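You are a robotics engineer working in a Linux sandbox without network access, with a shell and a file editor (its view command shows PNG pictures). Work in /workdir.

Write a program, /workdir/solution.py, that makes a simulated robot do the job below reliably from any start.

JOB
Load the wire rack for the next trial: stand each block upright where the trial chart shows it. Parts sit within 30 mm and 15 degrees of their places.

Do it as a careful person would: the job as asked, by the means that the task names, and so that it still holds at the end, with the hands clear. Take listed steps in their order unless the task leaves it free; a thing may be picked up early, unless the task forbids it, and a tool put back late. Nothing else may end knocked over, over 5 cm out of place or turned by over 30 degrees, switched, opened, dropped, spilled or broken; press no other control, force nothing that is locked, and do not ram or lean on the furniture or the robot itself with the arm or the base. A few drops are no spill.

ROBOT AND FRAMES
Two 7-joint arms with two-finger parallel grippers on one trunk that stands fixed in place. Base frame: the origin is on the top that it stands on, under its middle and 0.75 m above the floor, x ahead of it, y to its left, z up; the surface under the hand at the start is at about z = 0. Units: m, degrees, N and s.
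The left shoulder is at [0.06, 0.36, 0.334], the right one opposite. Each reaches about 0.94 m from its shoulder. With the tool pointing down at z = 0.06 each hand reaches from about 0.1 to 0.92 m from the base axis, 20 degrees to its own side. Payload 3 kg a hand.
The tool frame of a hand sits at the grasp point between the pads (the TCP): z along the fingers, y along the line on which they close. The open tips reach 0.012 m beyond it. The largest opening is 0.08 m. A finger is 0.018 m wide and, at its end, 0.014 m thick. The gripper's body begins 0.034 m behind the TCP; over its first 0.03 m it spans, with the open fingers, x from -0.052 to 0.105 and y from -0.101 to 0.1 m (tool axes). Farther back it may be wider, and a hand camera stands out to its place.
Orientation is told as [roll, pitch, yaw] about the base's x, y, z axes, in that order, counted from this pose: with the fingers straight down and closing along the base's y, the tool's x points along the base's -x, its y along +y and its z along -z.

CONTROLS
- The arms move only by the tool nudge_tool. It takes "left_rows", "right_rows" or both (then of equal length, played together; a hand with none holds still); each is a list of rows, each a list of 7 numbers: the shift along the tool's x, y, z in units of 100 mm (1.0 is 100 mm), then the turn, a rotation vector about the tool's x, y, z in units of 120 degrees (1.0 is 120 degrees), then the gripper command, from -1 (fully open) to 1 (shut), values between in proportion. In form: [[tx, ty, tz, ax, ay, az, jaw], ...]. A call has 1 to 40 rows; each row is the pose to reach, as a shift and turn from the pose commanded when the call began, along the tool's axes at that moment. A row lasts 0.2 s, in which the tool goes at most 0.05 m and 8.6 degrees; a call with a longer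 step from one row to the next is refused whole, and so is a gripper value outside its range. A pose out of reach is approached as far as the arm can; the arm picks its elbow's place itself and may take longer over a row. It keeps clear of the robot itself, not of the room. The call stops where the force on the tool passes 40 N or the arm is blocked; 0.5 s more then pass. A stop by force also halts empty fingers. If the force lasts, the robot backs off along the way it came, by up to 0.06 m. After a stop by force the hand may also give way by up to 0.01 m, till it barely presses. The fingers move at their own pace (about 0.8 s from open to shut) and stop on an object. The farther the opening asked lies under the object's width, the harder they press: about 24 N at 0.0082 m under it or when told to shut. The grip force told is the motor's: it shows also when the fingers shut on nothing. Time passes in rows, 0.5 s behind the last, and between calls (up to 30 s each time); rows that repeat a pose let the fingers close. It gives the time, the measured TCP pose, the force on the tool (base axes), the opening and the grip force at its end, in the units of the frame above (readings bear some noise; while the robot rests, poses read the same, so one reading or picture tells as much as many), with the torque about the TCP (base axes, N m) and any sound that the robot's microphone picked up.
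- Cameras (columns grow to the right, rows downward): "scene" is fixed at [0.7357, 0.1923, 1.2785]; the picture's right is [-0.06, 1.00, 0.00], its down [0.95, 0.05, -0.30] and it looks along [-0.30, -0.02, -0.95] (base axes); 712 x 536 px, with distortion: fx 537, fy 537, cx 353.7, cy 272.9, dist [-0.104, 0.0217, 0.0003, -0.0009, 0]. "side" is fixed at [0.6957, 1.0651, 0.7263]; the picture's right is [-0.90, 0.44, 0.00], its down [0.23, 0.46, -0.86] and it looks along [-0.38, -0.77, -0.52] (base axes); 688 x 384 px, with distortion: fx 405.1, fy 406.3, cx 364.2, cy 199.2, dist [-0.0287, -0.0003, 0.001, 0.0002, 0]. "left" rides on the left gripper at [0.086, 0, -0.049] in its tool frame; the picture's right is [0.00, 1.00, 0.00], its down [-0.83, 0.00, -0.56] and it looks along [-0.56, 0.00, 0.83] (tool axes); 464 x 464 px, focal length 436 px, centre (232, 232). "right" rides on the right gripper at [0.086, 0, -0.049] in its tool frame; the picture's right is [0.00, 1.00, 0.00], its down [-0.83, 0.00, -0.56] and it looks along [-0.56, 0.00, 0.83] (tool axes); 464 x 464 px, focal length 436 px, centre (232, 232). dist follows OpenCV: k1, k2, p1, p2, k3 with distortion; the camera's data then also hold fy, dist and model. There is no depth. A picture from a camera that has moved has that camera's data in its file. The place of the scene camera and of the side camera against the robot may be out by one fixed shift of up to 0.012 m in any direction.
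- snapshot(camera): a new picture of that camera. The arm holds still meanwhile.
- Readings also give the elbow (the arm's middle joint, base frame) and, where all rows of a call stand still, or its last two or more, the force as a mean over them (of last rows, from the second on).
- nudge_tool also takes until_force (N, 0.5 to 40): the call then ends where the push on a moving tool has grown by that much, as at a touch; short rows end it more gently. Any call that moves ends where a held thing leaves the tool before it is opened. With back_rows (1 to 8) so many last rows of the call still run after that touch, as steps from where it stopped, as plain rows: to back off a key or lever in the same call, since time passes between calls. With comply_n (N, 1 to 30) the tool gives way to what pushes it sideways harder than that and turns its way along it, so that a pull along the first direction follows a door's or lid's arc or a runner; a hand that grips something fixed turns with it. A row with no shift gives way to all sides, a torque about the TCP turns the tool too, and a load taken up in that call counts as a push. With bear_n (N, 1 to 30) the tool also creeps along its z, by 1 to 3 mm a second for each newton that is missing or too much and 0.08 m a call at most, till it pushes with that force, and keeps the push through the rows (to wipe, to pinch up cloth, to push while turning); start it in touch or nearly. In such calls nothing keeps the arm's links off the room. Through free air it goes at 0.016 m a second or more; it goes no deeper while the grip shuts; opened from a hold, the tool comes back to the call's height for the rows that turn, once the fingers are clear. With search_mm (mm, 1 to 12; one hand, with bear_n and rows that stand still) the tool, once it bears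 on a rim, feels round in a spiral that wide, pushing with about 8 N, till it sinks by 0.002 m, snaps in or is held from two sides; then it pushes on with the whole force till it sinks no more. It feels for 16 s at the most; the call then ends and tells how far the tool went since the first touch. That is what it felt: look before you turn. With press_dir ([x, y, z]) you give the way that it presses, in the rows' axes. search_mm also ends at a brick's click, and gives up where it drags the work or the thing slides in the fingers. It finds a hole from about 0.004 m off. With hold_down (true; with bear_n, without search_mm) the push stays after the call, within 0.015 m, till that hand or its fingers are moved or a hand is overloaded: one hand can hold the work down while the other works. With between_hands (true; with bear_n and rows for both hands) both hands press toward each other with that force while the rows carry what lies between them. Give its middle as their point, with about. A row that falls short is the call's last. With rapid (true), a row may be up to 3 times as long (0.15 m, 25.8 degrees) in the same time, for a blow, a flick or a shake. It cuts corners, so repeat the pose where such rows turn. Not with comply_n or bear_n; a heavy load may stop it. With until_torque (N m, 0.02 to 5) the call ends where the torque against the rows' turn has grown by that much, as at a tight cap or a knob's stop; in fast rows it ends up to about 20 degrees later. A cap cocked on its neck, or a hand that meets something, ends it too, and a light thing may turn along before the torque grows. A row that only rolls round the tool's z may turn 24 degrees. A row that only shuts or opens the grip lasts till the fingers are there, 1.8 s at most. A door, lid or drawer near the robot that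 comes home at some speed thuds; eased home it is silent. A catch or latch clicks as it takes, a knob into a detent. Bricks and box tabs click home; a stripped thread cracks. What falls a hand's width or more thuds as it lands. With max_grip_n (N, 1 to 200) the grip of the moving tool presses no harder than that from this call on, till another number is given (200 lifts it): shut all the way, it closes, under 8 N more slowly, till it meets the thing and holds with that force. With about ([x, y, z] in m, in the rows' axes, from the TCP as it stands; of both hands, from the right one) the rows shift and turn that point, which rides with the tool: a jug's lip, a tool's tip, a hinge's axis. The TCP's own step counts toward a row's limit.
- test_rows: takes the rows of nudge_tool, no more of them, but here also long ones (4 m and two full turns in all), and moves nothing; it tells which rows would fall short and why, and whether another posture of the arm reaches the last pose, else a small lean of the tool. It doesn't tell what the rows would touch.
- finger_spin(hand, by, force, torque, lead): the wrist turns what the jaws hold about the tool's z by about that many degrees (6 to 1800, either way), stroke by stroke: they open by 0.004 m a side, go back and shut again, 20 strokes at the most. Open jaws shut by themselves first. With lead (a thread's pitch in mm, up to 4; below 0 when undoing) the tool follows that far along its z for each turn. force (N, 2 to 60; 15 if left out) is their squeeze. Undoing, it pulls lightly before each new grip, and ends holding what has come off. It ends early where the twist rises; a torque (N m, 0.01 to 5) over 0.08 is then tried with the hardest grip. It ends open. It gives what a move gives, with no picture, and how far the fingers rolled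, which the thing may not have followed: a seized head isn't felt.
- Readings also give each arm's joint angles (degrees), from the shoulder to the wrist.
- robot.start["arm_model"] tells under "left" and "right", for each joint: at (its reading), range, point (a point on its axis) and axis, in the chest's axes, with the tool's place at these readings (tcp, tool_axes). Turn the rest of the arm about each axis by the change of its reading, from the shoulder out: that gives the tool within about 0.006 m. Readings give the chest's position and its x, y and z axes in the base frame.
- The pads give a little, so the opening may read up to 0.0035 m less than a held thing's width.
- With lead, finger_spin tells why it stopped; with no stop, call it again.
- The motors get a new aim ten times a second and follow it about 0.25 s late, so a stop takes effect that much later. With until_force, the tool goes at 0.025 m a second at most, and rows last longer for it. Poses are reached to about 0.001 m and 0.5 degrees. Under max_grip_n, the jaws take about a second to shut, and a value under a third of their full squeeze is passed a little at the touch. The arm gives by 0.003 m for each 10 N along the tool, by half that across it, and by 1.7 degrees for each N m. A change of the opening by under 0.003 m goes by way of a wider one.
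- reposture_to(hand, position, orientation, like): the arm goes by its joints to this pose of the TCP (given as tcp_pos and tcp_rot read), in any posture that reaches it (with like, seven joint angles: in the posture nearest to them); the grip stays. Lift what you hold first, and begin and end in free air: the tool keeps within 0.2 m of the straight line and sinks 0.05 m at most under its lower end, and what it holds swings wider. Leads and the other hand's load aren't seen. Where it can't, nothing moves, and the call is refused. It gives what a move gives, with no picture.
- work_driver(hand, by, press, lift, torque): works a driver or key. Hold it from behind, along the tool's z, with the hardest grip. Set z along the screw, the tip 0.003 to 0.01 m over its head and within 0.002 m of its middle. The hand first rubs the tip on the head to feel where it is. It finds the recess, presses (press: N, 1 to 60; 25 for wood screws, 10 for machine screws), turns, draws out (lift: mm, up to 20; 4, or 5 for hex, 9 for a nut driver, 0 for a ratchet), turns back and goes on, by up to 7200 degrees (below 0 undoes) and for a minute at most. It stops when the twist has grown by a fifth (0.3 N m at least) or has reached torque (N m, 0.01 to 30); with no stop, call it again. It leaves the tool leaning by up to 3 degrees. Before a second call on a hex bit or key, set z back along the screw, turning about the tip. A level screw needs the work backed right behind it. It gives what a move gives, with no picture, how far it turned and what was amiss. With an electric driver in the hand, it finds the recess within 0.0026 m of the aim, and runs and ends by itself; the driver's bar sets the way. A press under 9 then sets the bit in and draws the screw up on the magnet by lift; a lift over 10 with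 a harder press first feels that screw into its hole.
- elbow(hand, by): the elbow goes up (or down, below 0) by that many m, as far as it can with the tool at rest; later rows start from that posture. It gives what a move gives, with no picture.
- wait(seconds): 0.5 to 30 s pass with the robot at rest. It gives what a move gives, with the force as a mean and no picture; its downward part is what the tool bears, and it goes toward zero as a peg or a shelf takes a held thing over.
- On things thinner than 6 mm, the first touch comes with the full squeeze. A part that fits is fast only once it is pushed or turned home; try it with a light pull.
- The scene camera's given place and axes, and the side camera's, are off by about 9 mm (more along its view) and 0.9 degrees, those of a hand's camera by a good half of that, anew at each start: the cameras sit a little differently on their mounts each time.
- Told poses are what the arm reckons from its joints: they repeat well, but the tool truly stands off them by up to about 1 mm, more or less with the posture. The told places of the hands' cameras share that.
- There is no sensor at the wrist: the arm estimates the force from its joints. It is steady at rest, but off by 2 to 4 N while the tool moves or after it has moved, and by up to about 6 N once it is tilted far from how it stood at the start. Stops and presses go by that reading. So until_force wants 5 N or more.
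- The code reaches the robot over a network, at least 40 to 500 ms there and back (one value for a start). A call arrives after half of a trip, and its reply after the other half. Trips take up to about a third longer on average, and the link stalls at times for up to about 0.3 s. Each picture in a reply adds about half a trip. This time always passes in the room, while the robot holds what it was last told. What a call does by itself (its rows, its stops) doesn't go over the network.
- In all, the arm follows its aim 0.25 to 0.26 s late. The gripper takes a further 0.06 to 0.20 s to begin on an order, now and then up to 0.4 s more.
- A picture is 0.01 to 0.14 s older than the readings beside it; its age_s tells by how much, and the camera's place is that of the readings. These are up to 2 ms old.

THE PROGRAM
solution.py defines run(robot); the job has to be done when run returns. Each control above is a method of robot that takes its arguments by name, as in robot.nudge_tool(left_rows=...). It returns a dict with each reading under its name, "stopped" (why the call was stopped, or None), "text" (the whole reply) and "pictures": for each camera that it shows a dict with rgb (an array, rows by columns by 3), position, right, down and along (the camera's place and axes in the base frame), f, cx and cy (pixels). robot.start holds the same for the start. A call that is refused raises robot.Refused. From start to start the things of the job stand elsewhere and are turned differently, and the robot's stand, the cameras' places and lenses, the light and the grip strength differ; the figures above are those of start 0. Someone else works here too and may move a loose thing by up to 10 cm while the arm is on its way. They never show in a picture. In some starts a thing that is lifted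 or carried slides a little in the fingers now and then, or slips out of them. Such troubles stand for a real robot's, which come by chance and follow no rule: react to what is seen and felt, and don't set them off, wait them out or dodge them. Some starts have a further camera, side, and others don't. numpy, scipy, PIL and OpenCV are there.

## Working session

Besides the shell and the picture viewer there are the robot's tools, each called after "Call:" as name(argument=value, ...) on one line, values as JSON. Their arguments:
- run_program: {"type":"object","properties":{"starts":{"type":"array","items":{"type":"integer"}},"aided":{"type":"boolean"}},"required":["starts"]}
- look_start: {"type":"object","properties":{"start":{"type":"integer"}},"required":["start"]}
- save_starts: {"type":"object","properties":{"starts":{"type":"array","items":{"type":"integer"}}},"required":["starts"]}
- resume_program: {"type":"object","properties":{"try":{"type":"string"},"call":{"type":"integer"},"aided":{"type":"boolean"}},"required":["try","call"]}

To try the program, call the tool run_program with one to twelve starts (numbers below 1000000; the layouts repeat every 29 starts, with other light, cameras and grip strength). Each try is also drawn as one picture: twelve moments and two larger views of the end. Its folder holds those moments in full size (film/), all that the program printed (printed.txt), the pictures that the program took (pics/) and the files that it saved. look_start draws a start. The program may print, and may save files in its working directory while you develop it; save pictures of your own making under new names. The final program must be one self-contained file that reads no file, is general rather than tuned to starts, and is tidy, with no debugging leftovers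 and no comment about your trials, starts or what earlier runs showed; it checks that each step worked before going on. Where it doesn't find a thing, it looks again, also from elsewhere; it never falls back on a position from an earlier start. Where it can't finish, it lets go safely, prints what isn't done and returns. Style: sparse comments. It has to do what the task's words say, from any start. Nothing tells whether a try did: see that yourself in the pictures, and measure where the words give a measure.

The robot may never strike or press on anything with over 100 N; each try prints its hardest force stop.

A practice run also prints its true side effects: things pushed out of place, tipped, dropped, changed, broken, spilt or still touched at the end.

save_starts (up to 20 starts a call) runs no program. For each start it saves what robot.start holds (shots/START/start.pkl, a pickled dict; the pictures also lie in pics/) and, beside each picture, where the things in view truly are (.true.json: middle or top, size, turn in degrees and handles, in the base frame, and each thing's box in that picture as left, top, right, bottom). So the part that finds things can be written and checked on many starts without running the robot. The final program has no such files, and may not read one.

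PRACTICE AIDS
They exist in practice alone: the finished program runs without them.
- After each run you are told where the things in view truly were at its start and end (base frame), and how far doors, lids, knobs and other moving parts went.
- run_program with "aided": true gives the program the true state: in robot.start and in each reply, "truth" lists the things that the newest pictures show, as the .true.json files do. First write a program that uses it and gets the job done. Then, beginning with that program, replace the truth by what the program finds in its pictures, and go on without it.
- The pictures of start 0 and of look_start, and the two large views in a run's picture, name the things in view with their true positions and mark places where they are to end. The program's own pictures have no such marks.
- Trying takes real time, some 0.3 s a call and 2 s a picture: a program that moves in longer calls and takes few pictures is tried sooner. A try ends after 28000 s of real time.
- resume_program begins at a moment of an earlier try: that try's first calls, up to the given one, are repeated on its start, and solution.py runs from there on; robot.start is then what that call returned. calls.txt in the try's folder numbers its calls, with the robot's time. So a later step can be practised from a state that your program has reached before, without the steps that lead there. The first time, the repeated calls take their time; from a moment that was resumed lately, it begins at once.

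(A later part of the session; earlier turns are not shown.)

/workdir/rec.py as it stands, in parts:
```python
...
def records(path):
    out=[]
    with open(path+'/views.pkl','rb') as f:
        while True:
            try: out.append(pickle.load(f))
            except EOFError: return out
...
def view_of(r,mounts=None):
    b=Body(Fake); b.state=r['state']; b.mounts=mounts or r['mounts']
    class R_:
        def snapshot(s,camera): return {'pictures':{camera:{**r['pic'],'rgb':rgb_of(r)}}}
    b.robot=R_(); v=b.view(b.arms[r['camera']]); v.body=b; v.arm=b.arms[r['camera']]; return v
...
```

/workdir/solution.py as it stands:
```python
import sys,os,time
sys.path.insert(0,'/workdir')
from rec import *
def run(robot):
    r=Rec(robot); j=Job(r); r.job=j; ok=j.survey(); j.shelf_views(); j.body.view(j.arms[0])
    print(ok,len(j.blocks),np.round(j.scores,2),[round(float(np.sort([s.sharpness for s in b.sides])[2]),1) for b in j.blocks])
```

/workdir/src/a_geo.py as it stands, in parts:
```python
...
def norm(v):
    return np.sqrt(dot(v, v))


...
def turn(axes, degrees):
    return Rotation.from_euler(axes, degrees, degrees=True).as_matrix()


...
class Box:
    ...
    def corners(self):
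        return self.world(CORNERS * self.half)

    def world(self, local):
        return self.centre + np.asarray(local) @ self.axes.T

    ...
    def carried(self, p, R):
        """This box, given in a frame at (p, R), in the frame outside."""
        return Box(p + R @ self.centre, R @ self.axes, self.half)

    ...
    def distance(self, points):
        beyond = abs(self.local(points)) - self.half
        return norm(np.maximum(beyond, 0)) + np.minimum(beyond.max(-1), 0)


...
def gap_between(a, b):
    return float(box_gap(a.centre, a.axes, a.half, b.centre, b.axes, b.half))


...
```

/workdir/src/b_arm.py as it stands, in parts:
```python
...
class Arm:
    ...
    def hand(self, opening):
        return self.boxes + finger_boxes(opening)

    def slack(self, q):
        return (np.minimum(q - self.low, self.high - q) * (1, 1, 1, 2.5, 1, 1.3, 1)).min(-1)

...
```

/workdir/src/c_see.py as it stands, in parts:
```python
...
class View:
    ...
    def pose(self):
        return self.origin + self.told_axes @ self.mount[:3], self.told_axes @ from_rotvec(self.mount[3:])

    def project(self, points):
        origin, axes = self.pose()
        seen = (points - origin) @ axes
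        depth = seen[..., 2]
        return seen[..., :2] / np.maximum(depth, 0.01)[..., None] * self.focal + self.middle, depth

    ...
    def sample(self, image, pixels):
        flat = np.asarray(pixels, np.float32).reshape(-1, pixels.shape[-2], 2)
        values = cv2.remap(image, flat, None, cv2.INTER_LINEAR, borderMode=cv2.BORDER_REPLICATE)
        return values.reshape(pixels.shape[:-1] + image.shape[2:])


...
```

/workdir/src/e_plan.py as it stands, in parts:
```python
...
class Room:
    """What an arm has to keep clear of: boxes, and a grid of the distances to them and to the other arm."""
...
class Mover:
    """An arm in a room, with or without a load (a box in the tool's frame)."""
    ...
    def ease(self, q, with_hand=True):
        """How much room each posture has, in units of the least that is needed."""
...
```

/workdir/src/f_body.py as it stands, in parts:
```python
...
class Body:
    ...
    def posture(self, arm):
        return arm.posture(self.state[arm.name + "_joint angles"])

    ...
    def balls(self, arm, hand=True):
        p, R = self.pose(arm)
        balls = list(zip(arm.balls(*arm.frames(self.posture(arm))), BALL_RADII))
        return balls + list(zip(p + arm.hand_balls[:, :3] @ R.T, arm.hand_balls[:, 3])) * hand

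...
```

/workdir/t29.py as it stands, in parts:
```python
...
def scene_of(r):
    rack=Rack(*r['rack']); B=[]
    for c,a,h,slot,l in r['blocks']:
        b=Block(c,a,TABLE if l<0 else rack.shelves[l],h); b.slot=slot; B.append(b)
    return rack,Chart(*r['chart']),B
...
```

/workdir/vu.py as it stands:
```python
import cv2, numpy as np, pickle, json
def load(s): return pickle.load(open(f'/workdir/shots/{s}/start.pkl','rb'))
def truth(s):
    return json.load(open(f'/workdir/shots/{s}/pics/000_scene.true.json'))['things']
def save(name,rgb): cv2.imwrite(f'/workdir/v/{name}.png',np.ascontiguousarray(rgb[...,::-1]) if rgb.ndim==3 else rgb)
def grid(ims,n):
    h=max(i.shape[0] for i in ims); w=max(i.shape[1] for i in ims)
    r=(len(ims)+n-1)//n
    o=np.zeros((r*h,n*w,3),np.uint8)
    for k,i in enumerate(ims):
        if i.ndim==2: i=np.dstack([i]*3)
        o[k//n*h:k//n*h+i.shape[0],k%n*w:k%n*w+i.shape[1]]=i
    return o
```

View /workdir/v/a.png

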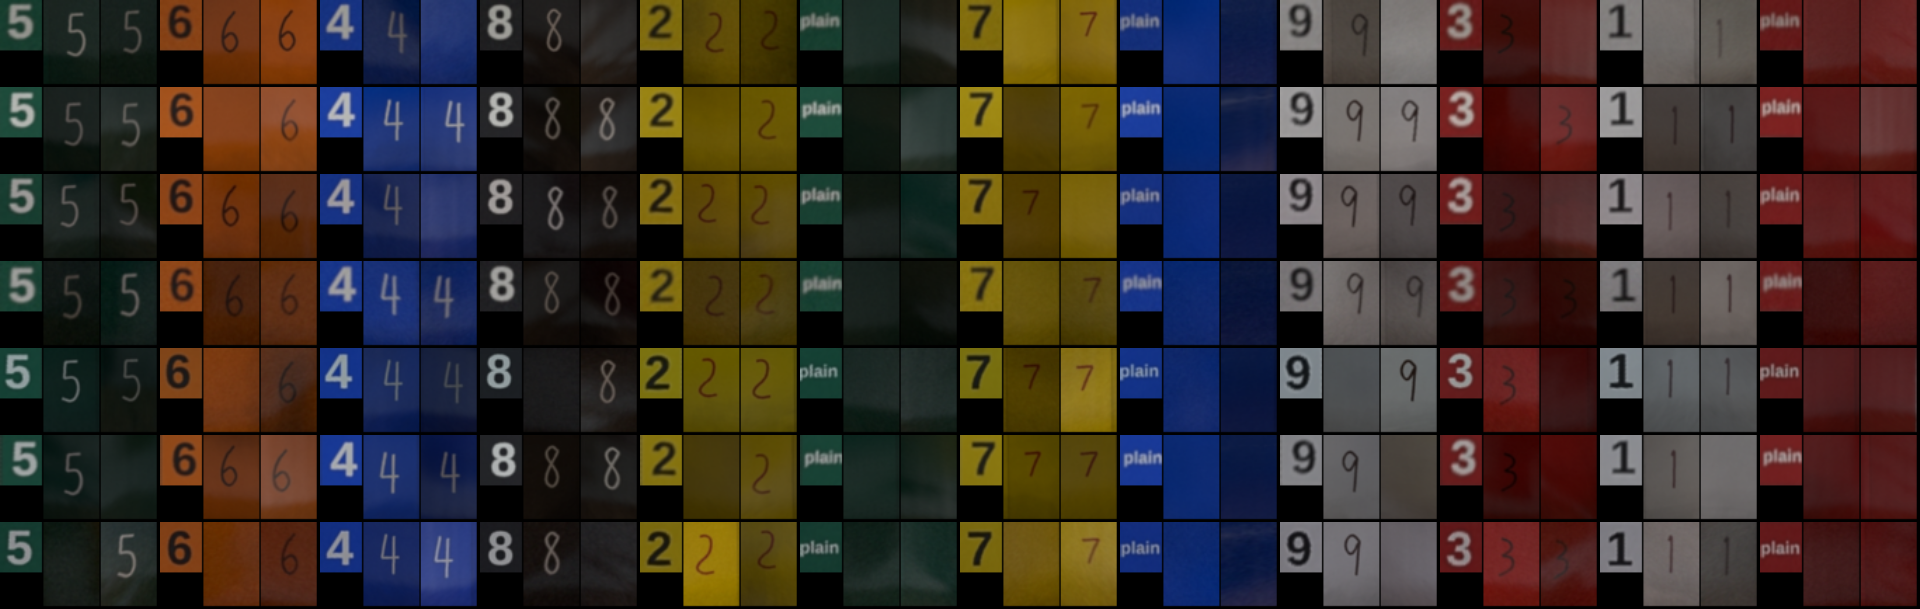

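```bash
cd /workdir; cat > t30.py <<'E'
from t29 import *
ims=[]
for run in sorted(glob.glob('runs/009*')):
    if not os.path.exists(run+'/views.pkl'): continue
    R=records(run); m=R[-1]['mounts']; rack,chart,B=scene_of(R[-1]); V=[view_of(r,m) for r in R if r['tag']=='read_chart']
    x,y=np.meshgrid(np.arange(-0.15,0.15,0.0005),np.arange(0.13,-0.13,-0.0005)); pts=np.dstack([x,y,0*x])
    for v in V:
        im=v.sample(v.rgb,v.project(chart.world(pts))[0]).astype(np.uint8)
        for t in TILES:
            a=((t[0]-TILE_HALF[0]+0.15)/0.0005,(0.13-t[1]-TILE_HALF[1])/0.0005); b=((t[0]+TILE_HALF[0]+0.15)/0.0005,(0.13-t[1]+TILE_HALF[1])/0.0005)
            cv2.rectangle(im,tuple(map(int,a)),tuple(map(int,b)),(255,0,255),1)
        ims.append(im)
save('b',grid(ims[:6],3))
E
python t30.py
```

```text
(no output)
```

View /workdir/v/b.png

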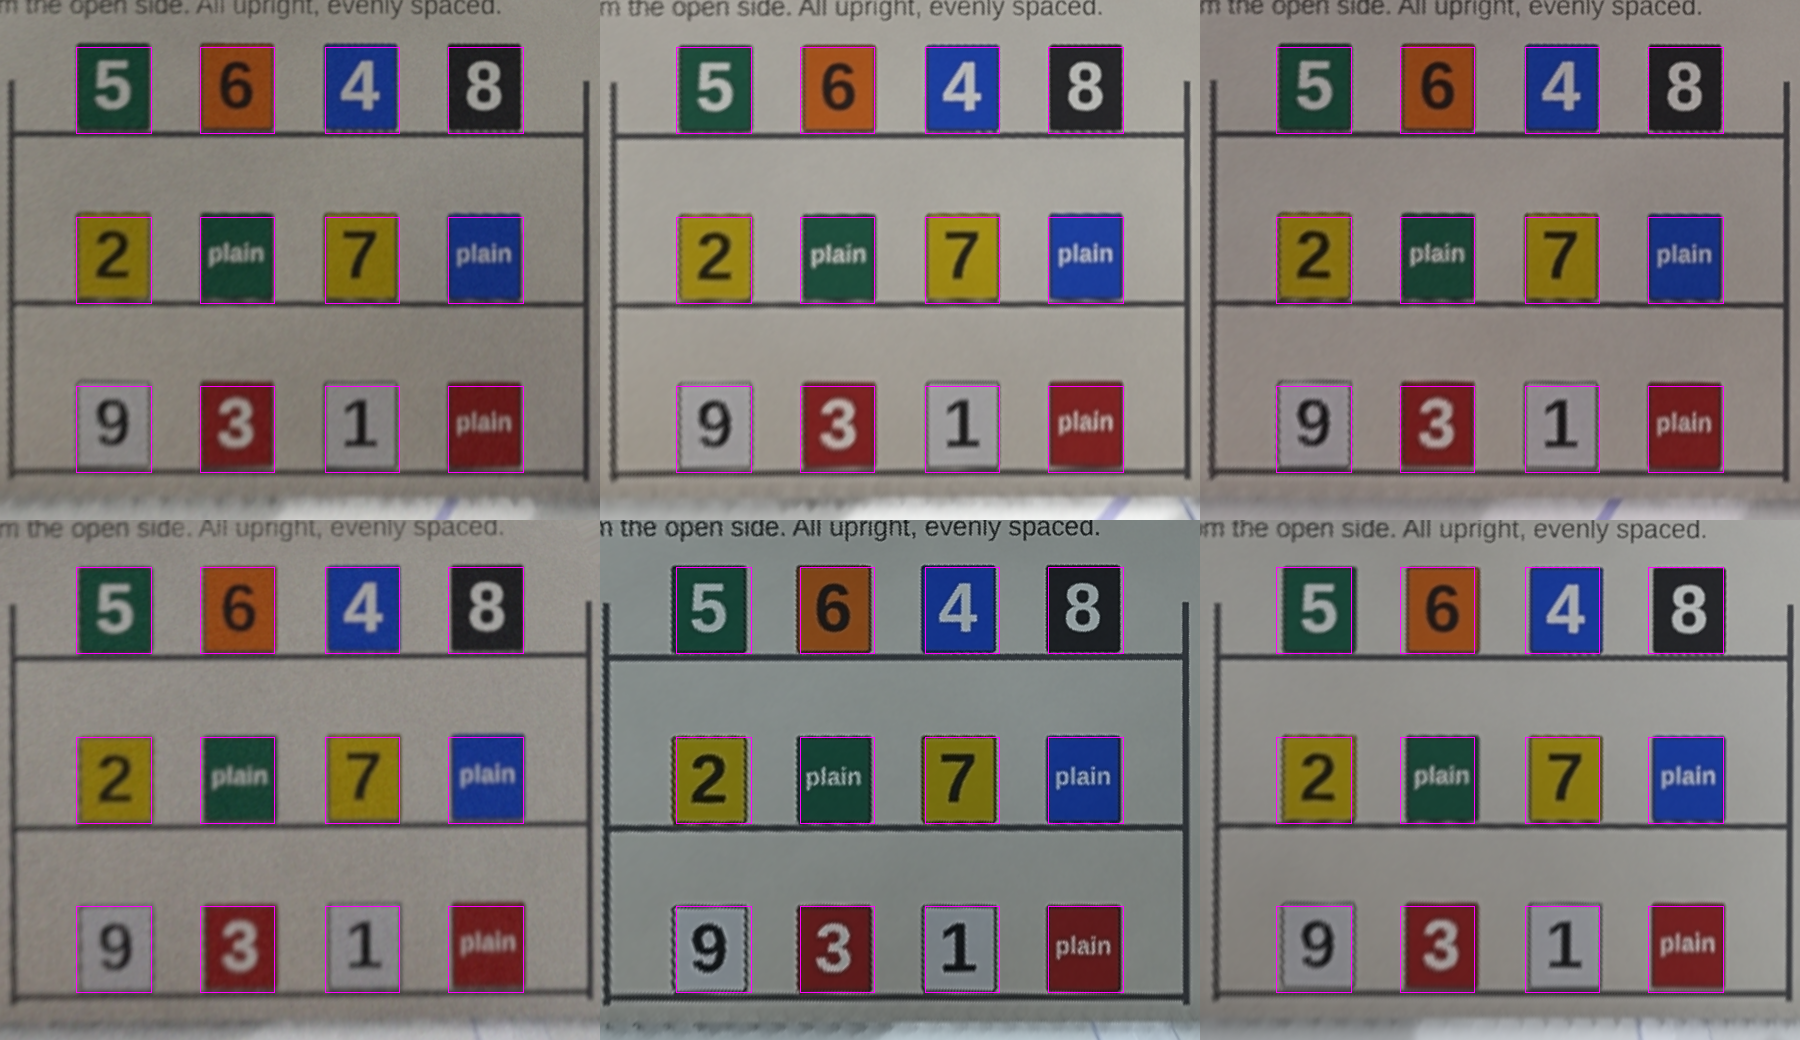

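```bash
cd /workdir; cat > t31.py <<'E'
from dev import *
D=pickle.load(open('labels.pkl','rb'))
names='g5 o6 b4 k8 y2 gP y7 bP w9 r3 w1 rP'.split()
for k in range(12):
    print(names[k])
    for tiles,S in D:
        t=np.median(tiles[k].reshape(-1,3),0)
        print('  ',t.round().astype(int),*[np.median(im.reshape(-1,3),0).round().astype(int) for s,im in S[k] if im is not None])
E
python t31.py | head -50
```

```text
g5
   [26 62 48] [34 36 28] [56 62 56] [22 31 27] [27 37 33]
   [32 76 60] [81 85 80] [37 50 44] [33 42 39] [26 33 31]
   [26 62 49] [68 73 68] [28 36 33] [20 24 18] [80 86 84]
   [29 67 53] [47 50 46] [17 30 26] [14 21 18]
   [23 65 54] [29 42 40] [14 31 28] [17 22 17] [41 47 45]
   [29 67 55] [25 35 32] [17 27 24] [27 34 29]
   [22 59 48] [93 96 87] [22 40 37] [39 48 46] [22 28 23]
o6
   [132  65  22] [136  64  19] [147 106  94] [70 28  9] [109  53  24]
   [162  83  31] [133  66  29] [142  72  36] [96 63 50] [104  58  39]
   [139  68  24] [110  49  13] [81 51 41] [87 43 22]
   [141  70  25] [94 46 21] [71 32 12] [85 40 21]
   [127  69  25] [72 42 28] [116  56  20] [71 37 18]
   [142  73  27] [118  69  49] [95 47 24] [89 50 31]
   [128  64  23] [156 103  84] [118  56  13] [101  46  11] [84 38 21]
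b4
   [ 24  51 129] [ 52  60 118] [ 33  52 113] [28 39 74] [38 47 80]
   [ 29  63 158] [ 32  52 122] [ 40  58 122] [ 44  54 108] [ 95 100 140]
   [ 24  51 132] [ 30  45 110] [ 43  56 110] [28 39 80]
   [ 25  55 138] [25 40 93] [ 26  49 118] [41 48 80]
   [ 20  52 138] [25 39 93] [27 42 90] [25 35 61]
   [ 26  57 148] [ 55  65 114] [ 28  49 111] [22 31 69] [27 44 94]
   [ 20  47 129] [ 48  64 131] [25 40 95] [34 43 82] [105 108 149]
k8
   [33 32 34] [27 21 17] [81 78 76] [43 39 36] [27 24 22]
   [39 39 41] [33 30 29] [41 38 36] [18 13 10]
   [33 32 34] [27 26 27] [96 87 83] [23 19 17]
   [34 34 37] [41 35 32] [73 67 63] [25 23 22] [15  8  6]
   [28 31 35] [80 73 70] [33 30 28] [26 26 27]
   [37 38 41] [28 26 25] [38 38 37] [17 13  9]
   [28 28 32] [33 32 33] [95 85 81] [23 18 15]
y2
   [125 106  15] [140 124  66] [121 100  17] [63 51  1] [88 70  8]
   [153 131  21] [103  86   4] [99 80  1] [150 135  87]
   [133 110  17] [91 73 15] [90 69  8] [105  82  19]
   [132 111  18] [127 110  39] [102  84  12] [75 62 13] [69 52 12]
   [122 113  17] [98 87 12] [98 86  7] [123 114  74] [70 61  8]
   [131 113  18] [103  85  27] [92 77 14] [69 57 12] [132 113  63]
   [122 105  15] [151 122  10] [82 68 13] [91 67 26]
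gP
   [25 62 48] [65 70 63] [30 45 40] [32 31 24]
   [31 77 61] [51 60 56] [44 57 54] [15 24 17] [56 53 42]
   [26 65 51] [15 37 32] [54 58 55] [23 29 26]
   [26 65 52] [19 39 33] [24 33 29] [15 17 11]
   [22 64 52] [50 60 59] [33 44 41] [27 40 36] [33 29 21]
   [26 67 53] [24 40 34] [29 38 29] [39 37 30]
   [22 59 48] [21 35 28] [26 44 38]
y7
   [127 108  15] [139 113  16] [127 100  17] [98 76 19] [187 168 118]
```

```bash
cd /workdir; cat > t31.py <<'E'
from dev import *
D=pickle.load(open('labels.pkl','rb'))
names='g5 o6 b4 k8 y2 gP y7 bP w9 r3 w1 rP'.split()
np.set_printoptions(precision=2)
def tint(images):
    rgb=np.median([np.percentile(im.reshape(-1,3),35,axis=0) for im in images],0)
    return np.r_[(rgb-rgb.mean())/(rgb.mean()+15),0.25*np.log(rgb.max()+15)]
def strokes(ink,floor=0):
    ink=cv2.GaussianBlur(ink,(0,0),1)
    gx,gy=(cv2.Sobel(ink,cv2.CV_32F,*d)/8 for d in ((1,0),(0,1)))
    xx,yy,xy=gx*gx,gy*gy,gx*gy
    t=np.dstack([xx-yy,2*xy,xx+yy])/(xx+yy+floor**2)[...,None]
    return cv2.GaussianBlur(t,(0,0),BL)
def tile_ink(im):
    d=norm(im-np.median(im.reshape(-1,3),0)); m=(d>0.5*np.percentile(d,95)).astype(np.uint8)
    n,lab,st,c=cv2.connectedComponentsWithStats(m)
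    keep=[i for i in range(1,n) if st[i,4]>=4 and norm((c[i]-np.array(im.shape[1::-1])/2)/(13,12))<1]
    m=np.isin(lab,keep).astype(np.uint8); x,y,w,h=cv2.boundingRect(m)
    return m[y:y+h,x:x+w].astype(np.float32)
def block_ink(im):
    log=np.log(im+25); bg=np.log(cv2.medianBlur(im.astype(np.uint8),7)+25.0)
    log=(im+25)/(cv2.medianBlur(im.astype(np.uint8),7)+25.0)
    return abs(cv2.GaussianBlur((log-1).astype(np.float32),(0,0),0.6).mean(-1))
BL=1.5
ims=[]
for tiles,S in D:
    for k in range(12):
        two=sorted(S[k],key=lambda s:-s[0])[:2]; im=np.zeros((62,114),np.uint8); t=tile_ink(tiles[k])
        im[:t.shape[0],:t.shape[1]]=t*255
        for j in (0,1): im[:60,31+41*j:71+41*j]=np.clip(block_ink(two[j][1][:60,:40])*2000,0,255)
        ims.append(cv2.resize(im,None,fx=1.4,fy=1.4))
save('a',grid(ims,12))
for tiles,S in D[:2]:
    C=np.array([[norm(tint([t])-tint([im for s,im in S[k] if im is not None])) for t in tiles] for k in range(12)]); print(C)
E
python t31.py
```

```text
[[0.4  0.91 1.04 0.14 0.84 0.41 0.86 1.04 0.3  0.94 0.3  0.97]
 [1.35 0.12 1.89 1.04 0.46 1.35 0.46 1.89 0.97 0.38 0.97 0.38]
 [0.65 1.48 0.31 0.65 1.5  0.66 1.52 0.3  0.66 1.4  0.66 1.42]
 [0.56 0.79 1.1  0.15 0.79 0.57 0.8  1.1  0.3  0.79 0.3  0.81]
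 [1.1  0.38 1.8  0.91 0.06 1.1  0.06 1.8  0.85 0.7  0.85 0.73]
 [0.24 1.05 0.9  0.22 0.97 0.26 0.98 0.9  0.31 1.09 0.32 1.12]
 [1.11 0.36 1.8  0.93 0.05 1.12 0.05 1.8  0.85 0.69 0.84 0.71]
 [0.88 1.79 0.07 0.95 1.81 0.88 1.82 0.05 0.96 1.69 0.97 1.72]
 [0.5  0.83 0.98 0.26 0.82 0.51 0.83 0.98 0.04 0.84 0.04 0.87]
 [1.09 0.33 1.52 0.71 0.63 1.1  0.63 1.51 0.66 0.22 0.65 0.25]
 [0.51 0.8  1.01 0.24 0.8  0.52 0.81 1.01 0.07 0.81 0.07 0.84]
 [1.14 0.35 1.54 0.75 0.68 1.15 0.68 1.53 0.7  0.17 0.7  0.2 ]]
[[0.37 0.96 1.04 0.16 0.88 0.37 0.89 1.03 0.32 1.01 0.32 1.03]
 [1.17 0.11 1.73 0.85 0.42 1.17 0.42 1.72 0.78 0.35 0.79 0.36]
 [0.71 1.53 0.28 0.7  1.57 0.71 1.58 0.27 0.71 1.45 0.71 1.47]
 [0.59 0.82 1.13 0.16 0.83 0.59 0.84 1.12 0.35 0.82 0.35 0.84]
 [1.19 0.43 1.93 1.01 0.13 1.2  0.13 1.92 0.95 0.78 0.96 0.79]
 [0.39 0.91 1.04 0.15 0.85 0.39 0.86 1.04 0.27 0.97 0.27 0.99]
 [1.16 0.42 1.88 0.97 0.1  1.16 0.1  1.88 0.91 0.76 0.92 0.77]
 [0.86 1.8  0.13 0.94 1.82 0.86 1.83 0.13 0.97 1.73 0.97 1.75]
 [0.5  0.83 1.01 0.24 0.83 0.51 0.84 1.   0.06 0.86 0.06 0.87]
 [1.22 0.32 1.65 0.83 0.68 1.23 0.68 1.65 0.79 0.13 0.79 0.15]
 [0.49 0.85 1.01 0.12 0.85 0.49 0.86 1.01 0.18 0.87 0.19 0.89]
 [1.02 0.4  1.46 0.63 0.65 1.03 0.66 1.46 0.59 0.32 0.59 0.34]]
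```

View /workdir/v/a.png

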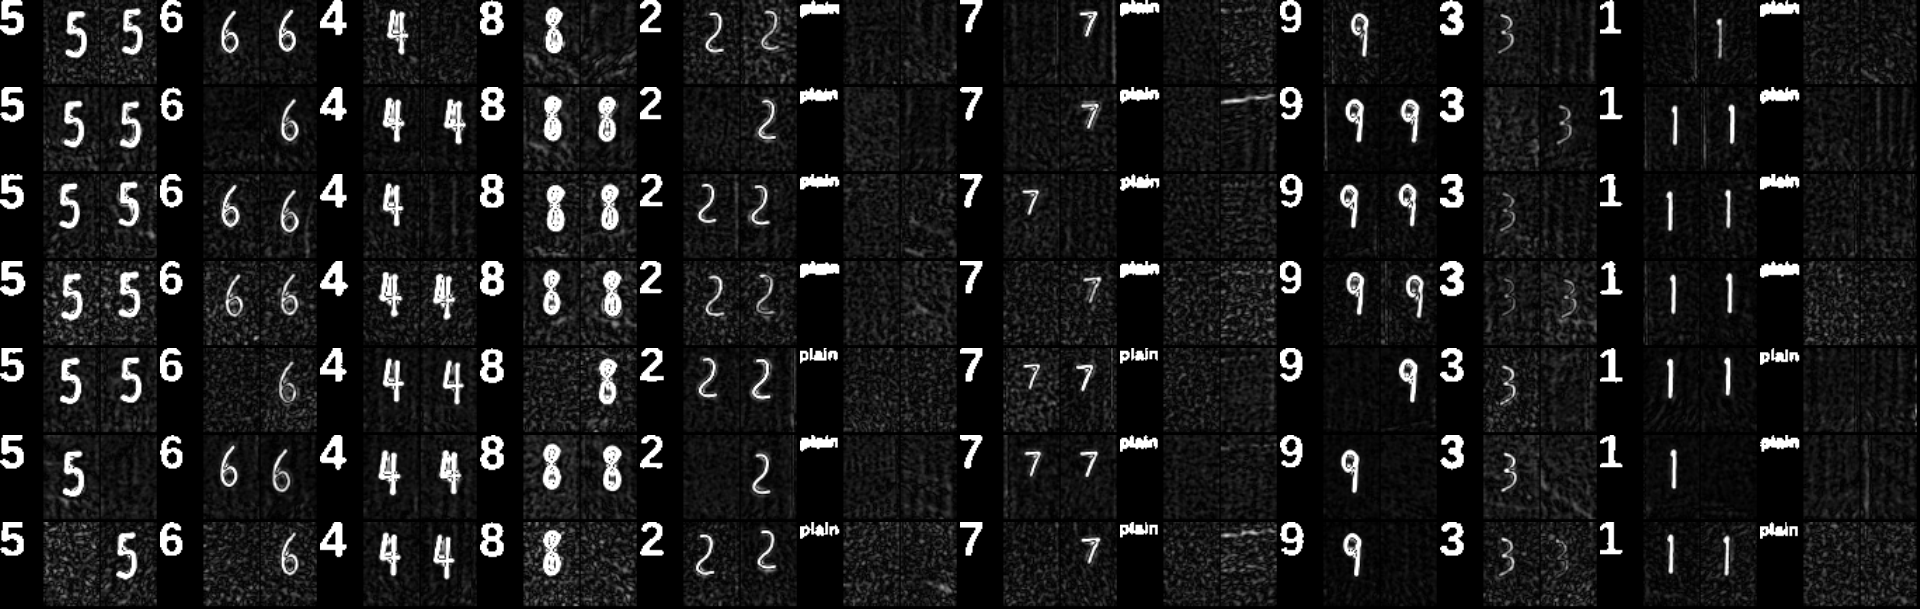

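```bash
cd /workdir; cat > t31.py <<'E'
from dev import *
D=pickle.load(open('labels.pkl','rb'))
names='g5 o6 b4 k8 y2 gP y7 bP w9 r3 w1 rP'.split()
np.set_printoptions(precision=2)
def strokes(image,BL):
    "thin lines: strength and direction"
    im=cv2.GaussianBlur(image,(0,0),0.9)
    xx,yy,xy=(cv2.Sobel(im,cv2.CV_32F,*d) for d in ((2,0),(0,2),(1,1)))
    out=[]
    for sign in (1,-1):
        a,b=sign*(xx-yy),sign*2*xy; s=np.maximum(sign*(xx+yy),0); n=np.hypot(a,b)+1e-9
        w=np.minimum(s,n)**PW
        out.append(cv2.GaussianBlur(np.dstack([w*a/n,w*b/n,w*ISO]),(0,0),BL))
    return out
def tile_ink(im):
    d=norm(im-np.median(im.reshape(-1,3),0)); m=(d>0.5*np.percentile(d,95)).astype(np.uint8)
    n,lab,st,c=cv2.connectedComponentsWithStats(m)
    keep=[i for i in range(1,n) if st[i,4]>=4 and norm((c[i]-np.array(im.shape[1::-1])/2)/(13,12))<1]
    m=np.isin(lab,keep).astype(np.uint8); x,y,w,h=cv2.boundingRect(m)
    return m[y:y+h,x:x+w].astype(np.float32)
def block_ink(im):
    return ((im+25)/(cv2.medianBlur(im.astype(np.uint8),7)+25.0)-1).astype(np.float32).mean(-1)
def templates(im):
    m=np.pad(tile_ink(im),8); m=cv2.GaussianBlur(m,(0,0),1.6); out=[]
    for h in (0.85,1,1.2,1.4):
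        for w in (0.7,0.9):
            t=cv2.resize(m,None,fx=w,fy=h); t=strokes(t,BL)[1]; H,W=t.shape[:2]
            out.append(np.pad(t,((30,30),(20,20),(0,0)))[30+H//2-20:30+H//2+20,20+W//2-12:20+W//2+12].copy())
    return out
def like(T,im):
    return max(cv2.matchTemplate(f[2:-2],t,cv2.TM_CCOEFF_NORMED).max() for f in strokes(block_ink(im),BL) for t in T)
for BL,PW,ISO in [(1.5,1,1),(2,1,1),(1.2,1,1),(1.5,2,1),(2,2,1),(1.5,1.5,1.5),(1.5,1.5,0.5)]:
    M=[];AA=[]
    for tiles,S in D:
        T=[templates(t) for t in tiles]
        A=np.array([[max(like(T[j],im) for s,im in S[k] if s>0.5) for j in range(12)] for k in range(12)]); AA.append(A)
        M.append([A[4,4]+A[6,6]-A[4,6]-A[6,4],A[8,8]+A[10,10]-A[8,10]-A[10,8],A[0,0]-A[5,0],A[2,2]-A[7,2],A[9,9]-A[11,9],A[0,0]+A[3,3]-A[0,3]-A[3,0],A[1,1]+A[9,9]-A[1,9]-A[9,1]])
    print(BL,PW,ISO,np.min(M,0),np.mean(M,0))
print(np.mean(AA,0))
E
python t31.py
```

```text
1.5 1 1 [0.4  0.43 0.53 0.45 0.34 0.4  0.57] [0.48 0.47 0.61 0.54 0.44 0.42 0.6 ]
2 1 1 [0.37 0.38 0.52 0.46 0.35 0.42 0.57] [0.44 0.42 0.61 0.56 0.45 0.44 0.61]
1.2 1 1 [0.41 0.42 0.51 0.44 0.33 0.38 0.55] [0.5  0.47 0.61 0.52 0.43 0.4  0.58]
1.5 2 1 [0.33 0.42 0.42 0.39 0.3  0.41 0.63] [0.48 0.46 0.52 0.47 0.46 0.47 0.68]
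2 2 1 [0.28 0.39 0.42 0.38 0.35 0.44 0.58] [0.43 0.41 0.52 0.47 0.47 0.49 0.64]
1.5 1.5 1.5 [0.28 0.44 0.46 0.45 0.35 0.41 0.56] [0.41 0.47 0.57 0.52 0.49 0.45 0.61]
1.5 1.5 0.5 [0.44 0.42 0.47 0.32 0.3  0.43 0.63] [0.57 0.47 0.57 0.44 0.4  0.46 0.66]
[[0.89 0.66 0.47 0.58 0.59 0.34 0.51 0.33 0.62 0.62 0.63 0.34]
 [0.72 0.85 0.46 0.67 0.46 0.41 0.58 0.41 0.61 0.5  0.52 0.41]
 [0.49 0.43 0.73 0.59 0.53 0.35 0.42 0.33 0.78 0.57 0.56 0.32]
 [0.69 0.76 0.57 0.84 0.52 0.4  0.43 0.39 0.72 0.65 0.55 0.37]
 [0.36 0.3  0.44 0.52 0.84 0.46 0.52 0.47 0.44 0.54 0.48 0.47]
 [0.32 0.32 0.33 0.33 0.26 0.34 0.31 0.37 0.32 0.36 0.36 0.36]
 [0.4  0.42 0.48 0.4  0.65 0.45 0.89 0.44 0.41 0.45 0.52 0.45]
 [0.3  0.31 0.29 0.29 0.26 0.33 0.26 0.35 0.29 0.3  0.29 0.34]
 [0.69 0.53 0.52 0.65 0.52 0.29 0.65 0.3  0.82 0.66 0.64 0.3 ]
 [0.52 0.42 0.42 0.58 0.59 0.38 0.45 0.39 0.57 0.73 0.54 0.38]
 [0.5  0.67 0.72 0.67 0.62 0.55 0.76 0.56 0.68 0.78 0.97 0.54]
 [0.34 0.36 0.34 0.36 0.31 0.35 0.31 0.34 0.36 0.34 0.35 0.32]]
```

```bash
cd /workdir; sed -n 108,126p runs/008_start13/calls.txt | cut -c1-260; cat runs/008_start13/log.txt | cut -c1-900 | tail -20; cat t24.py
```

```text
108 241.8 s nudge_tool
109 241.9 s snapshot
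110 245.8 s nudge_tool
111 245.9 s snapshot
112 253.5 s nudge_tool
113 256.3 s nudge_tool
114 258.8 s nudge_tool
115 260.6 s elbow
116 260.6 s snapshot
117 262.7 s nudge_tool
118 265.1 s nudge_tool
119 265.1 s snapshot
120 267.0 s nudge_tool
121 267.0 s snapshot
122 267.9 s nudge_tool
123 267.9 s snapshot
124 271.0 s nudge_tool
125 272.4 s elbow
126 275.3 s nudge_tool
6 [ 0.5 -0.2 -1.4]
4 [ 0.5  0.7 -0.2]
11 [ 0.7 -0.1 -0.1]
5 [-219.9  -35.    -2.5]
try 0 right 25 slot 0 0.9 call 27 t 45.3
45 nudge_tool stopped: stopped in row 6 (right hand): the force on the tool changed by as much as was asked; the commanded pose now lies on the row's line, as far along as the tool got {'until_force': 6}
   (np.float64(0.00400815732802329), [0.1, 0.9, 0.7], 0.0549)
try 3 left 25 slot 0 0.8 call 50 t 120.6
65 nudge_tool stopped: stopped in row 6 (left hand): the force on the tool changed by as much as was asked; the commanded pose now lies on the row's line, as far along as the tool got {'until_force': 6}
   (np.float64(0.00458280162566566), [0.6, -1.0, -0.7], 0.0549)
try 1 right 25 slot 0 1.3 call 70 t 162.6
86 nudge_tool stopped: stopped in row 6 (right hand): the force on the tool changed by as much as was asked; the commanded pose now lies on the row's line, as far along as the tool got {'until_force': 6}
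   (np.float64(0.004087637686912982), [-1.1, 1.2, -0.7], 0.0546)
try 2 left 0 slot 0 0.9 call 91 t 209.1
107 nudge_tool stopped: stopped in row 6 (left hand): the force on the tool changed by as much as was asked; the commanded pose now lies on the row's line, as far along as the tool got {'until_force': 6}
   (np.float64(0.003400598970690455), [1.5, -1.3, -0.1], 0.0546)
try 4 left 53 slot 0 4.4 call 111 t 245.8
   (np.float64(-0.0029169732564908574), [-0.9, -2.0, 0.4], 0.0)
try 5 left 57 slot 0 3.9 call 135 t 291.7
155 nudge_tool stopped: stopped in row 6 (left hand): the force on the tool changed by as much as was asked; the commanded pose now lies on the row's line, as far along as the tool got {'until_force': 10}
from rec import *
for run in sys.argv[1:]:
    R=records(run); print('==',run); known=[]
    for i,r in enumerate(R):
        v=Body(Fake); v.state=r['state']; p,Rt=v.pose(v.arms[r['camera']])
        T=[t for t in r['truth'] if t['name']=='block']
        held=[t for t in T if norm(np.array(t['centre'])-p)<0.06]
        if r['tag']=='shut': base=held and (np.array(held[0]['centre'])-p)@Rt
        if r['tag'] in('lifted','carried') and len(base):
            d=held and ((np.array(held[0]['centre'])-p)@Rt-base)*1000
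            if not len(d) or norm(d)>2.5: print(r['n'],r['tag'],'slide',d,held and held[0]['tilt'],r['state'][r['camera']+'_finger_gap'])
        for t in T:
            c=np.array(t['centre'])
            if t not in held and all(norm(c-k)>0.004 for k in known):
                if r['tag']!='survey' and not(r['tag']=='after' and norm(c-p)<0.3): print(r['n'],r['tag'],r['state']['time_s'],'new',c,t['yaw'],t['tilt'],'tcp',p.round(2))
                known.append(c)
```

```bash
cd /workdir; cp solution.py sol_survey.py; cat > t32.py <<'E'
from rec import *
R=records('runs/008_start13')
for r in R:
    if 115<=r['n']<=123:
        b=Body(Fake); b.state=r['state']; A=b.arms['left']; q=b.posture(A); m=Mover(A,Room([]))
        print(r['n'],r['tag'],r['state']['left_tcp_pos'],r['state']['left_tcp_rot'],r['state']['left_joint angles'],np.degrees(A.slack(q)).round(1),m.ease(q[None]).round(2),r['state']['text'][:300].replace('\n',' | '))
print(np.degrees(A.low),np.degrees(A.high))
E
python t32.py
```

```text
116 before [0.2581, -0.2382, 0.2624] [-0.2, 5.2, -52.9] [11.2, 67.4, 90.1, 95.5, -63.2, 90.9, 53.4] 31.6 [5.27] time_s: 260.6 | left_tcp_pos: [0.2581, -0.2382, 0.2624] | left_tcp_rot: [-0.2, 5.2, -52.9] | left_force: [0.6, 0.0, -0.6] | left_ft_torque: [0.07, 0.12, 0.17] | left_finger_gap: 0.0757 | left_finger_force: 0.1 | left_joint angles: [11.2, 67.4, 90.1, 95.5, -63.2, 90.9, 53.4] | left_elbow: [0.3302, 0.2219, 0.4551] | ri
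119 round [0.2496, -0.3362, 0.1379] [-0.2, -44.4, -76.5] [11.0, 79.7, 73.6, 104.9, -123.6, 40.7, 60.4] 19.3 [3.22] time_s: 265.1 | left_tcp_pos: [0.2496, -0.3362, 0.1379] | left_tcp_rot: [-0.2, -44.4, -76.5] | left_force: [0.2, 0.6, 0.9] | left_ft_torque: [0.17, 0.25, 0.1] | left_finger_gap: 0.0757 | left_finger_force: 0.2 | left_joint angles: [11.0, 79.7, 73.6, 104.9, -123.6, 40.7, 60.4] | left_elbow: [0.354, 0.2221, 0.368] | le
121 shut [0.2495, -0.3361, 0.1377] [-0.3, -44.4, -76.5] [11.0, 79.7, 73.6, 104.9, -123.6, 40.7, 60.4] 19.3 [3.22] time_s: 267.0 | left_tcp_pos: [0.2495, -0.3361, 0.1377] | left_tcp_rot: [-0.3, -44.4, -76.5] | left_force: [0.2, 0.5, 0.6] | left_mean force: [0.1, 0.41, 0.67] | left_ft_torque: [0.09, 0.3, 0.09] | left_finger_gap: 0.0 | left_finger_force: 18.7 | left_joint angles: [11.0, 79.7, 73.6, 104.9, -123.6, 40.7, 60.4] | left
123 lifted [0.2495, -0.3361, 0.1378] [-0.3, -44.4, -76.5] [11.0, 79.7, 73.6, 104.9, -123.6, 40.7, 60.4] 19.3 [3.22] time_s: 267.9 | left_tcp_pos: [0.2495, -0.3361, 0.1378] | left_tcp_rot: [-0.3, -44.4, -76.5] | left_force: [0.1, 0.3, 0.5] | left_ft_torque: [0.09, 0.26, 0.05] | left_finger_gap: 0.0 | left_finger_force: 19.1 | left_joint angles: [11.0, 79.7, 73.6, 104.9, -123.6, 40.7, 60.4] | left_elbow: [0.354, 0.2221, 0.368] | lef
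[-164.  -99. -164. -174. -164.   38. -119.] [164.  99. 164. -30. 164. 213. 209.]
```

```bash
cd /workdir; cat > solution.py <<'E'
import sys
sys.path.insert(0,'/workdir')
from rec import *
def run(robot):
    print(robot.start['text'][:1500])
    s=robot.start; R=turn('xyz',s['left_tcp_rot'])@TOOL_DOWN
    for d in ((0,0,-0.04),(0,0,0.04),(0,-0.04,0),(0,0.04,0)):
        rows=[[*(np.array(d)@R*10*k/2).tolist(),0,0,0,-0.9] for k in (1,2)]
        print(d,robot.test_rows(left_rows=rows)['text'][:600])
E
```

```text
(no output)
```

Call:
resume_program(try="008_start13", call=118)

```text
start 13: the program ran to its end; ended at 265 s after 4 calls; force stops 0; side effects: none; picture: runs/010_start13/film.png
truly, at the start (base frame, m): block middle [0.206, 0.115, 0.052], turned -53.0 degrees; block middle [0.197, 0.272, 0.052], turned 112.0 degrees; block middle [0.208, -0.209, 0.052], turned 174.0 degrees; block middle [0.559, 0.387, 0.052], turned 93.0 degrees; block middle [0.253, -0.353, 0.05], turned 103.0 degrees; block middle [0.239, 0.454, 0.054], turned -134.0 degrees; block middle [0.371, 0.175, 0.053], turned -111.0 degrees; block middle [0.469, 0.028, 0.268], turned -37.0 degrees; block middle [0.363, -0.061, 0.052], turned 154.0 degrees; block middle [0.361, 0.263, 0.05], turned -167.0 degrees; block middle [0.339, 0.074, 0.051], turned -165.0 degrees; block middle [0.345, -0.178, 0.052], turned 19.0 degrees; wire basket rack middle [0.523, 0.051, 0.24], turned 1.0 degrees; table monitor screen middle [0.762, 0.107, 0.329], turned to 0.1 degrees (shut -12.0, open 4.0); depth camera head middle [0.359, 0.806, 0.536], turned to 0.3 degrees (shut -27.0, open 10.0); depth camera middle [0.359, 0.814, 0.475], turned -1.0 degrees
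truly, at the end (base frame, m): block middle [0.535, 0.195, 0.469], turned -89.0 degrees; block middle [0.531, 0.101, 0.469], turned 0.0 degrees; block middle [0.534, 0.002, 0.469], turned -180.0 degrees; block middle [0.534, -0.099, 0.469], turned 180.0 degrees; block middle [0.224, -0.417, 0.05], turned 106.0 degrees; block middle [0.239, 0.454, 0.054], turned -134.0 degrees; block middle [0.371, 0.175, 0.053], turned -111.0 degrees; block middle [0.469, 0.028, 0.268], turned -37.0 degrees; block middle [0.363, -0.061, 0.052], turned 154.0 degrees; block middle [0.361, 0.263, 0.05], turned -167.0 degrees; block middle [0.339, 0.074, 0.051], turned -165.0 degrees; block middle [0.345, -0.178, 0.052], turned 19.0 degrees; trial chart middle [0.64, -0.453, 0.124], turned -129.0 degrees
truly, parts that move: table monitor screen turns from -12 (shut) to 4 (open) degrees: 0.1 at the start, 0.1 to 0.1 on the way, 0.1 at the end; depth camera head turns from -27 (shut) to 10 (open) degrees: 0.3 at the start, 0.3 to 0.3 on the way, 0.3 at the end; back monitor screen turns from -12 (shut) to 4 (open) degrees: 0 at the start, 0 to 0 on the way, 0 at the end; table monitor power key slides from 0 (shut) to 2 (open) mm: -0 at the start, -0 to -0 on the way, -0 at the end
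time_s: 265.1
left_tcp_pos: [0.2497, -0.3363, 0.1381]
left_tcp_rot: [-0.2, -44.4, -76.5]
left_force: [0.2, 0.6, 0.9]
left_ft_torque: [0.17, 0.25, 0.1]
left_finger_gap: 0.0757
left_finger_force: 0.1
left_joint angles: [11.0, 79.7, 73.6, 104.9, -123.6, 40.7, 60.4]
left_elbow: [0.354, 0.2221, 0.368]
left hand out of reach, approached as far as the arm can: row 4 (row 4: the arm would meet the robot's body; short by 0.008 m and 3.0 degrees)
right_tcp_pos: [0.3213, -0.52, 0.6582]
right_tcp_rot: [0.2, 0.2, -30.1]
right_force: [-1.5, 0.8, 1.6]
right_ft_torque: [-0.12, -0.24, 0.04]
right_finger_gap: 0.0668
right_finger_force: 0.1
right_joint angles: [28.8, -43.4, -27.7, 99.5, -21.1, 118.7, 27.5]
right_elbow: [-0.065, -0.473, 0.6141]
left joints allow a turn about the tool's z of: [0.0, -70.0]
chest position: [-0.0001, 0.0, 0.3341]
chest axes: [[1.0, 0.0, 0.0], [0.0, 1.0, 0.0], [0.0, 0.0, 1.0]]
(0, 0, -0.04) left hand would fall short: row 1, 2 (row 1: the arm would meet the robot's body; short by 0.02 m and 0.0 degrees; no clear posture reaches the last pose from here; it does with the tool turned by [-2.0, 10.0, -10.0] degrees about the base axes)
(0, 0, 0.04) every row is in reach
(0, -0.04, 0) left hand would fall short: row 1, 2 (row 1: the arm would meet the robot's body; short by 0.017 m and 0.0 degrees; no clear posture reaches the last pose from here; it does with the tool turned by [-2.0, 10.0, -10.0] degrees about the base axes)
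(0, 0.04, 0) every row is in reach
```

```bash
cd /workdir; cat >> t32.py <<'E'
print()
B=b.arms['right']; p,Rt=b.pose(A)
for i,h in enumerate(A.hand(0.076)):
    h=h.carried(p,Rt); print(i,[round(gap_between(h,c),3) for c in B.column+STAND], np.hypot(*(h.corners()[:,:2]-B.shoulder[:2]).T).min().round(3),h.corners()[:,2].min().round(3))
L=b.balls(A); Rr=b.balls(B)
G=np.array([[norm(c-d)-r-s for d,s in Rr] for c,r in L]); print(G.min(),np.unravel_index(G.argmin(),G.shape))
print(np.array([[c_.distance(c)-r for c_ in B.column+STAND+A.column] for c,r in L[5:25]]).min(0))
E
python t32.py | tail -14; grep -l "robot's body" runs/*/log.txt
```

```text
0 [0.011, 0.071, 0.023, 0.239, 0.272] 0.09 0.146
1 [0.104, 0.164, 0.108, 0.281, 0.315] 0.173 0.185
2 [0.092, 0.142, 0.11, 0.219, 0.25] 0.179 0.135
3 [0.09, 0.132, 0.108, 0.198, 0.226] 0.181 0.091
4 [0.106, 0.163, 0.124, 0.218, 0.24] 0.193 0.189
5 [0.065, 0.121, 0.081, 0.316, 0.345] 0.137 0.123
6 [0.057, 0.115, 0.072, 0.307, 0.336] 0.131 0.137
7 [0.05, 0.11, 0.065, 0.297, 0.326] 0.126 0.145
8 [0.154, 0.207, 0.169, 0.316, 0.345] 0.228 0.123
9 [0.152, 0.207, 0.167, 0.307, 0.336] 0.228 0.136
10 [0.149, 0.206, 0.164, 0.297, 0.326] 0.228 0.144
0.04504485890039028 (np.int64(26), np.int64(0))
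[0.0893 0.1533 0.0834 0.1392 0.1812 0.2002 0.2695 0.1617]
```

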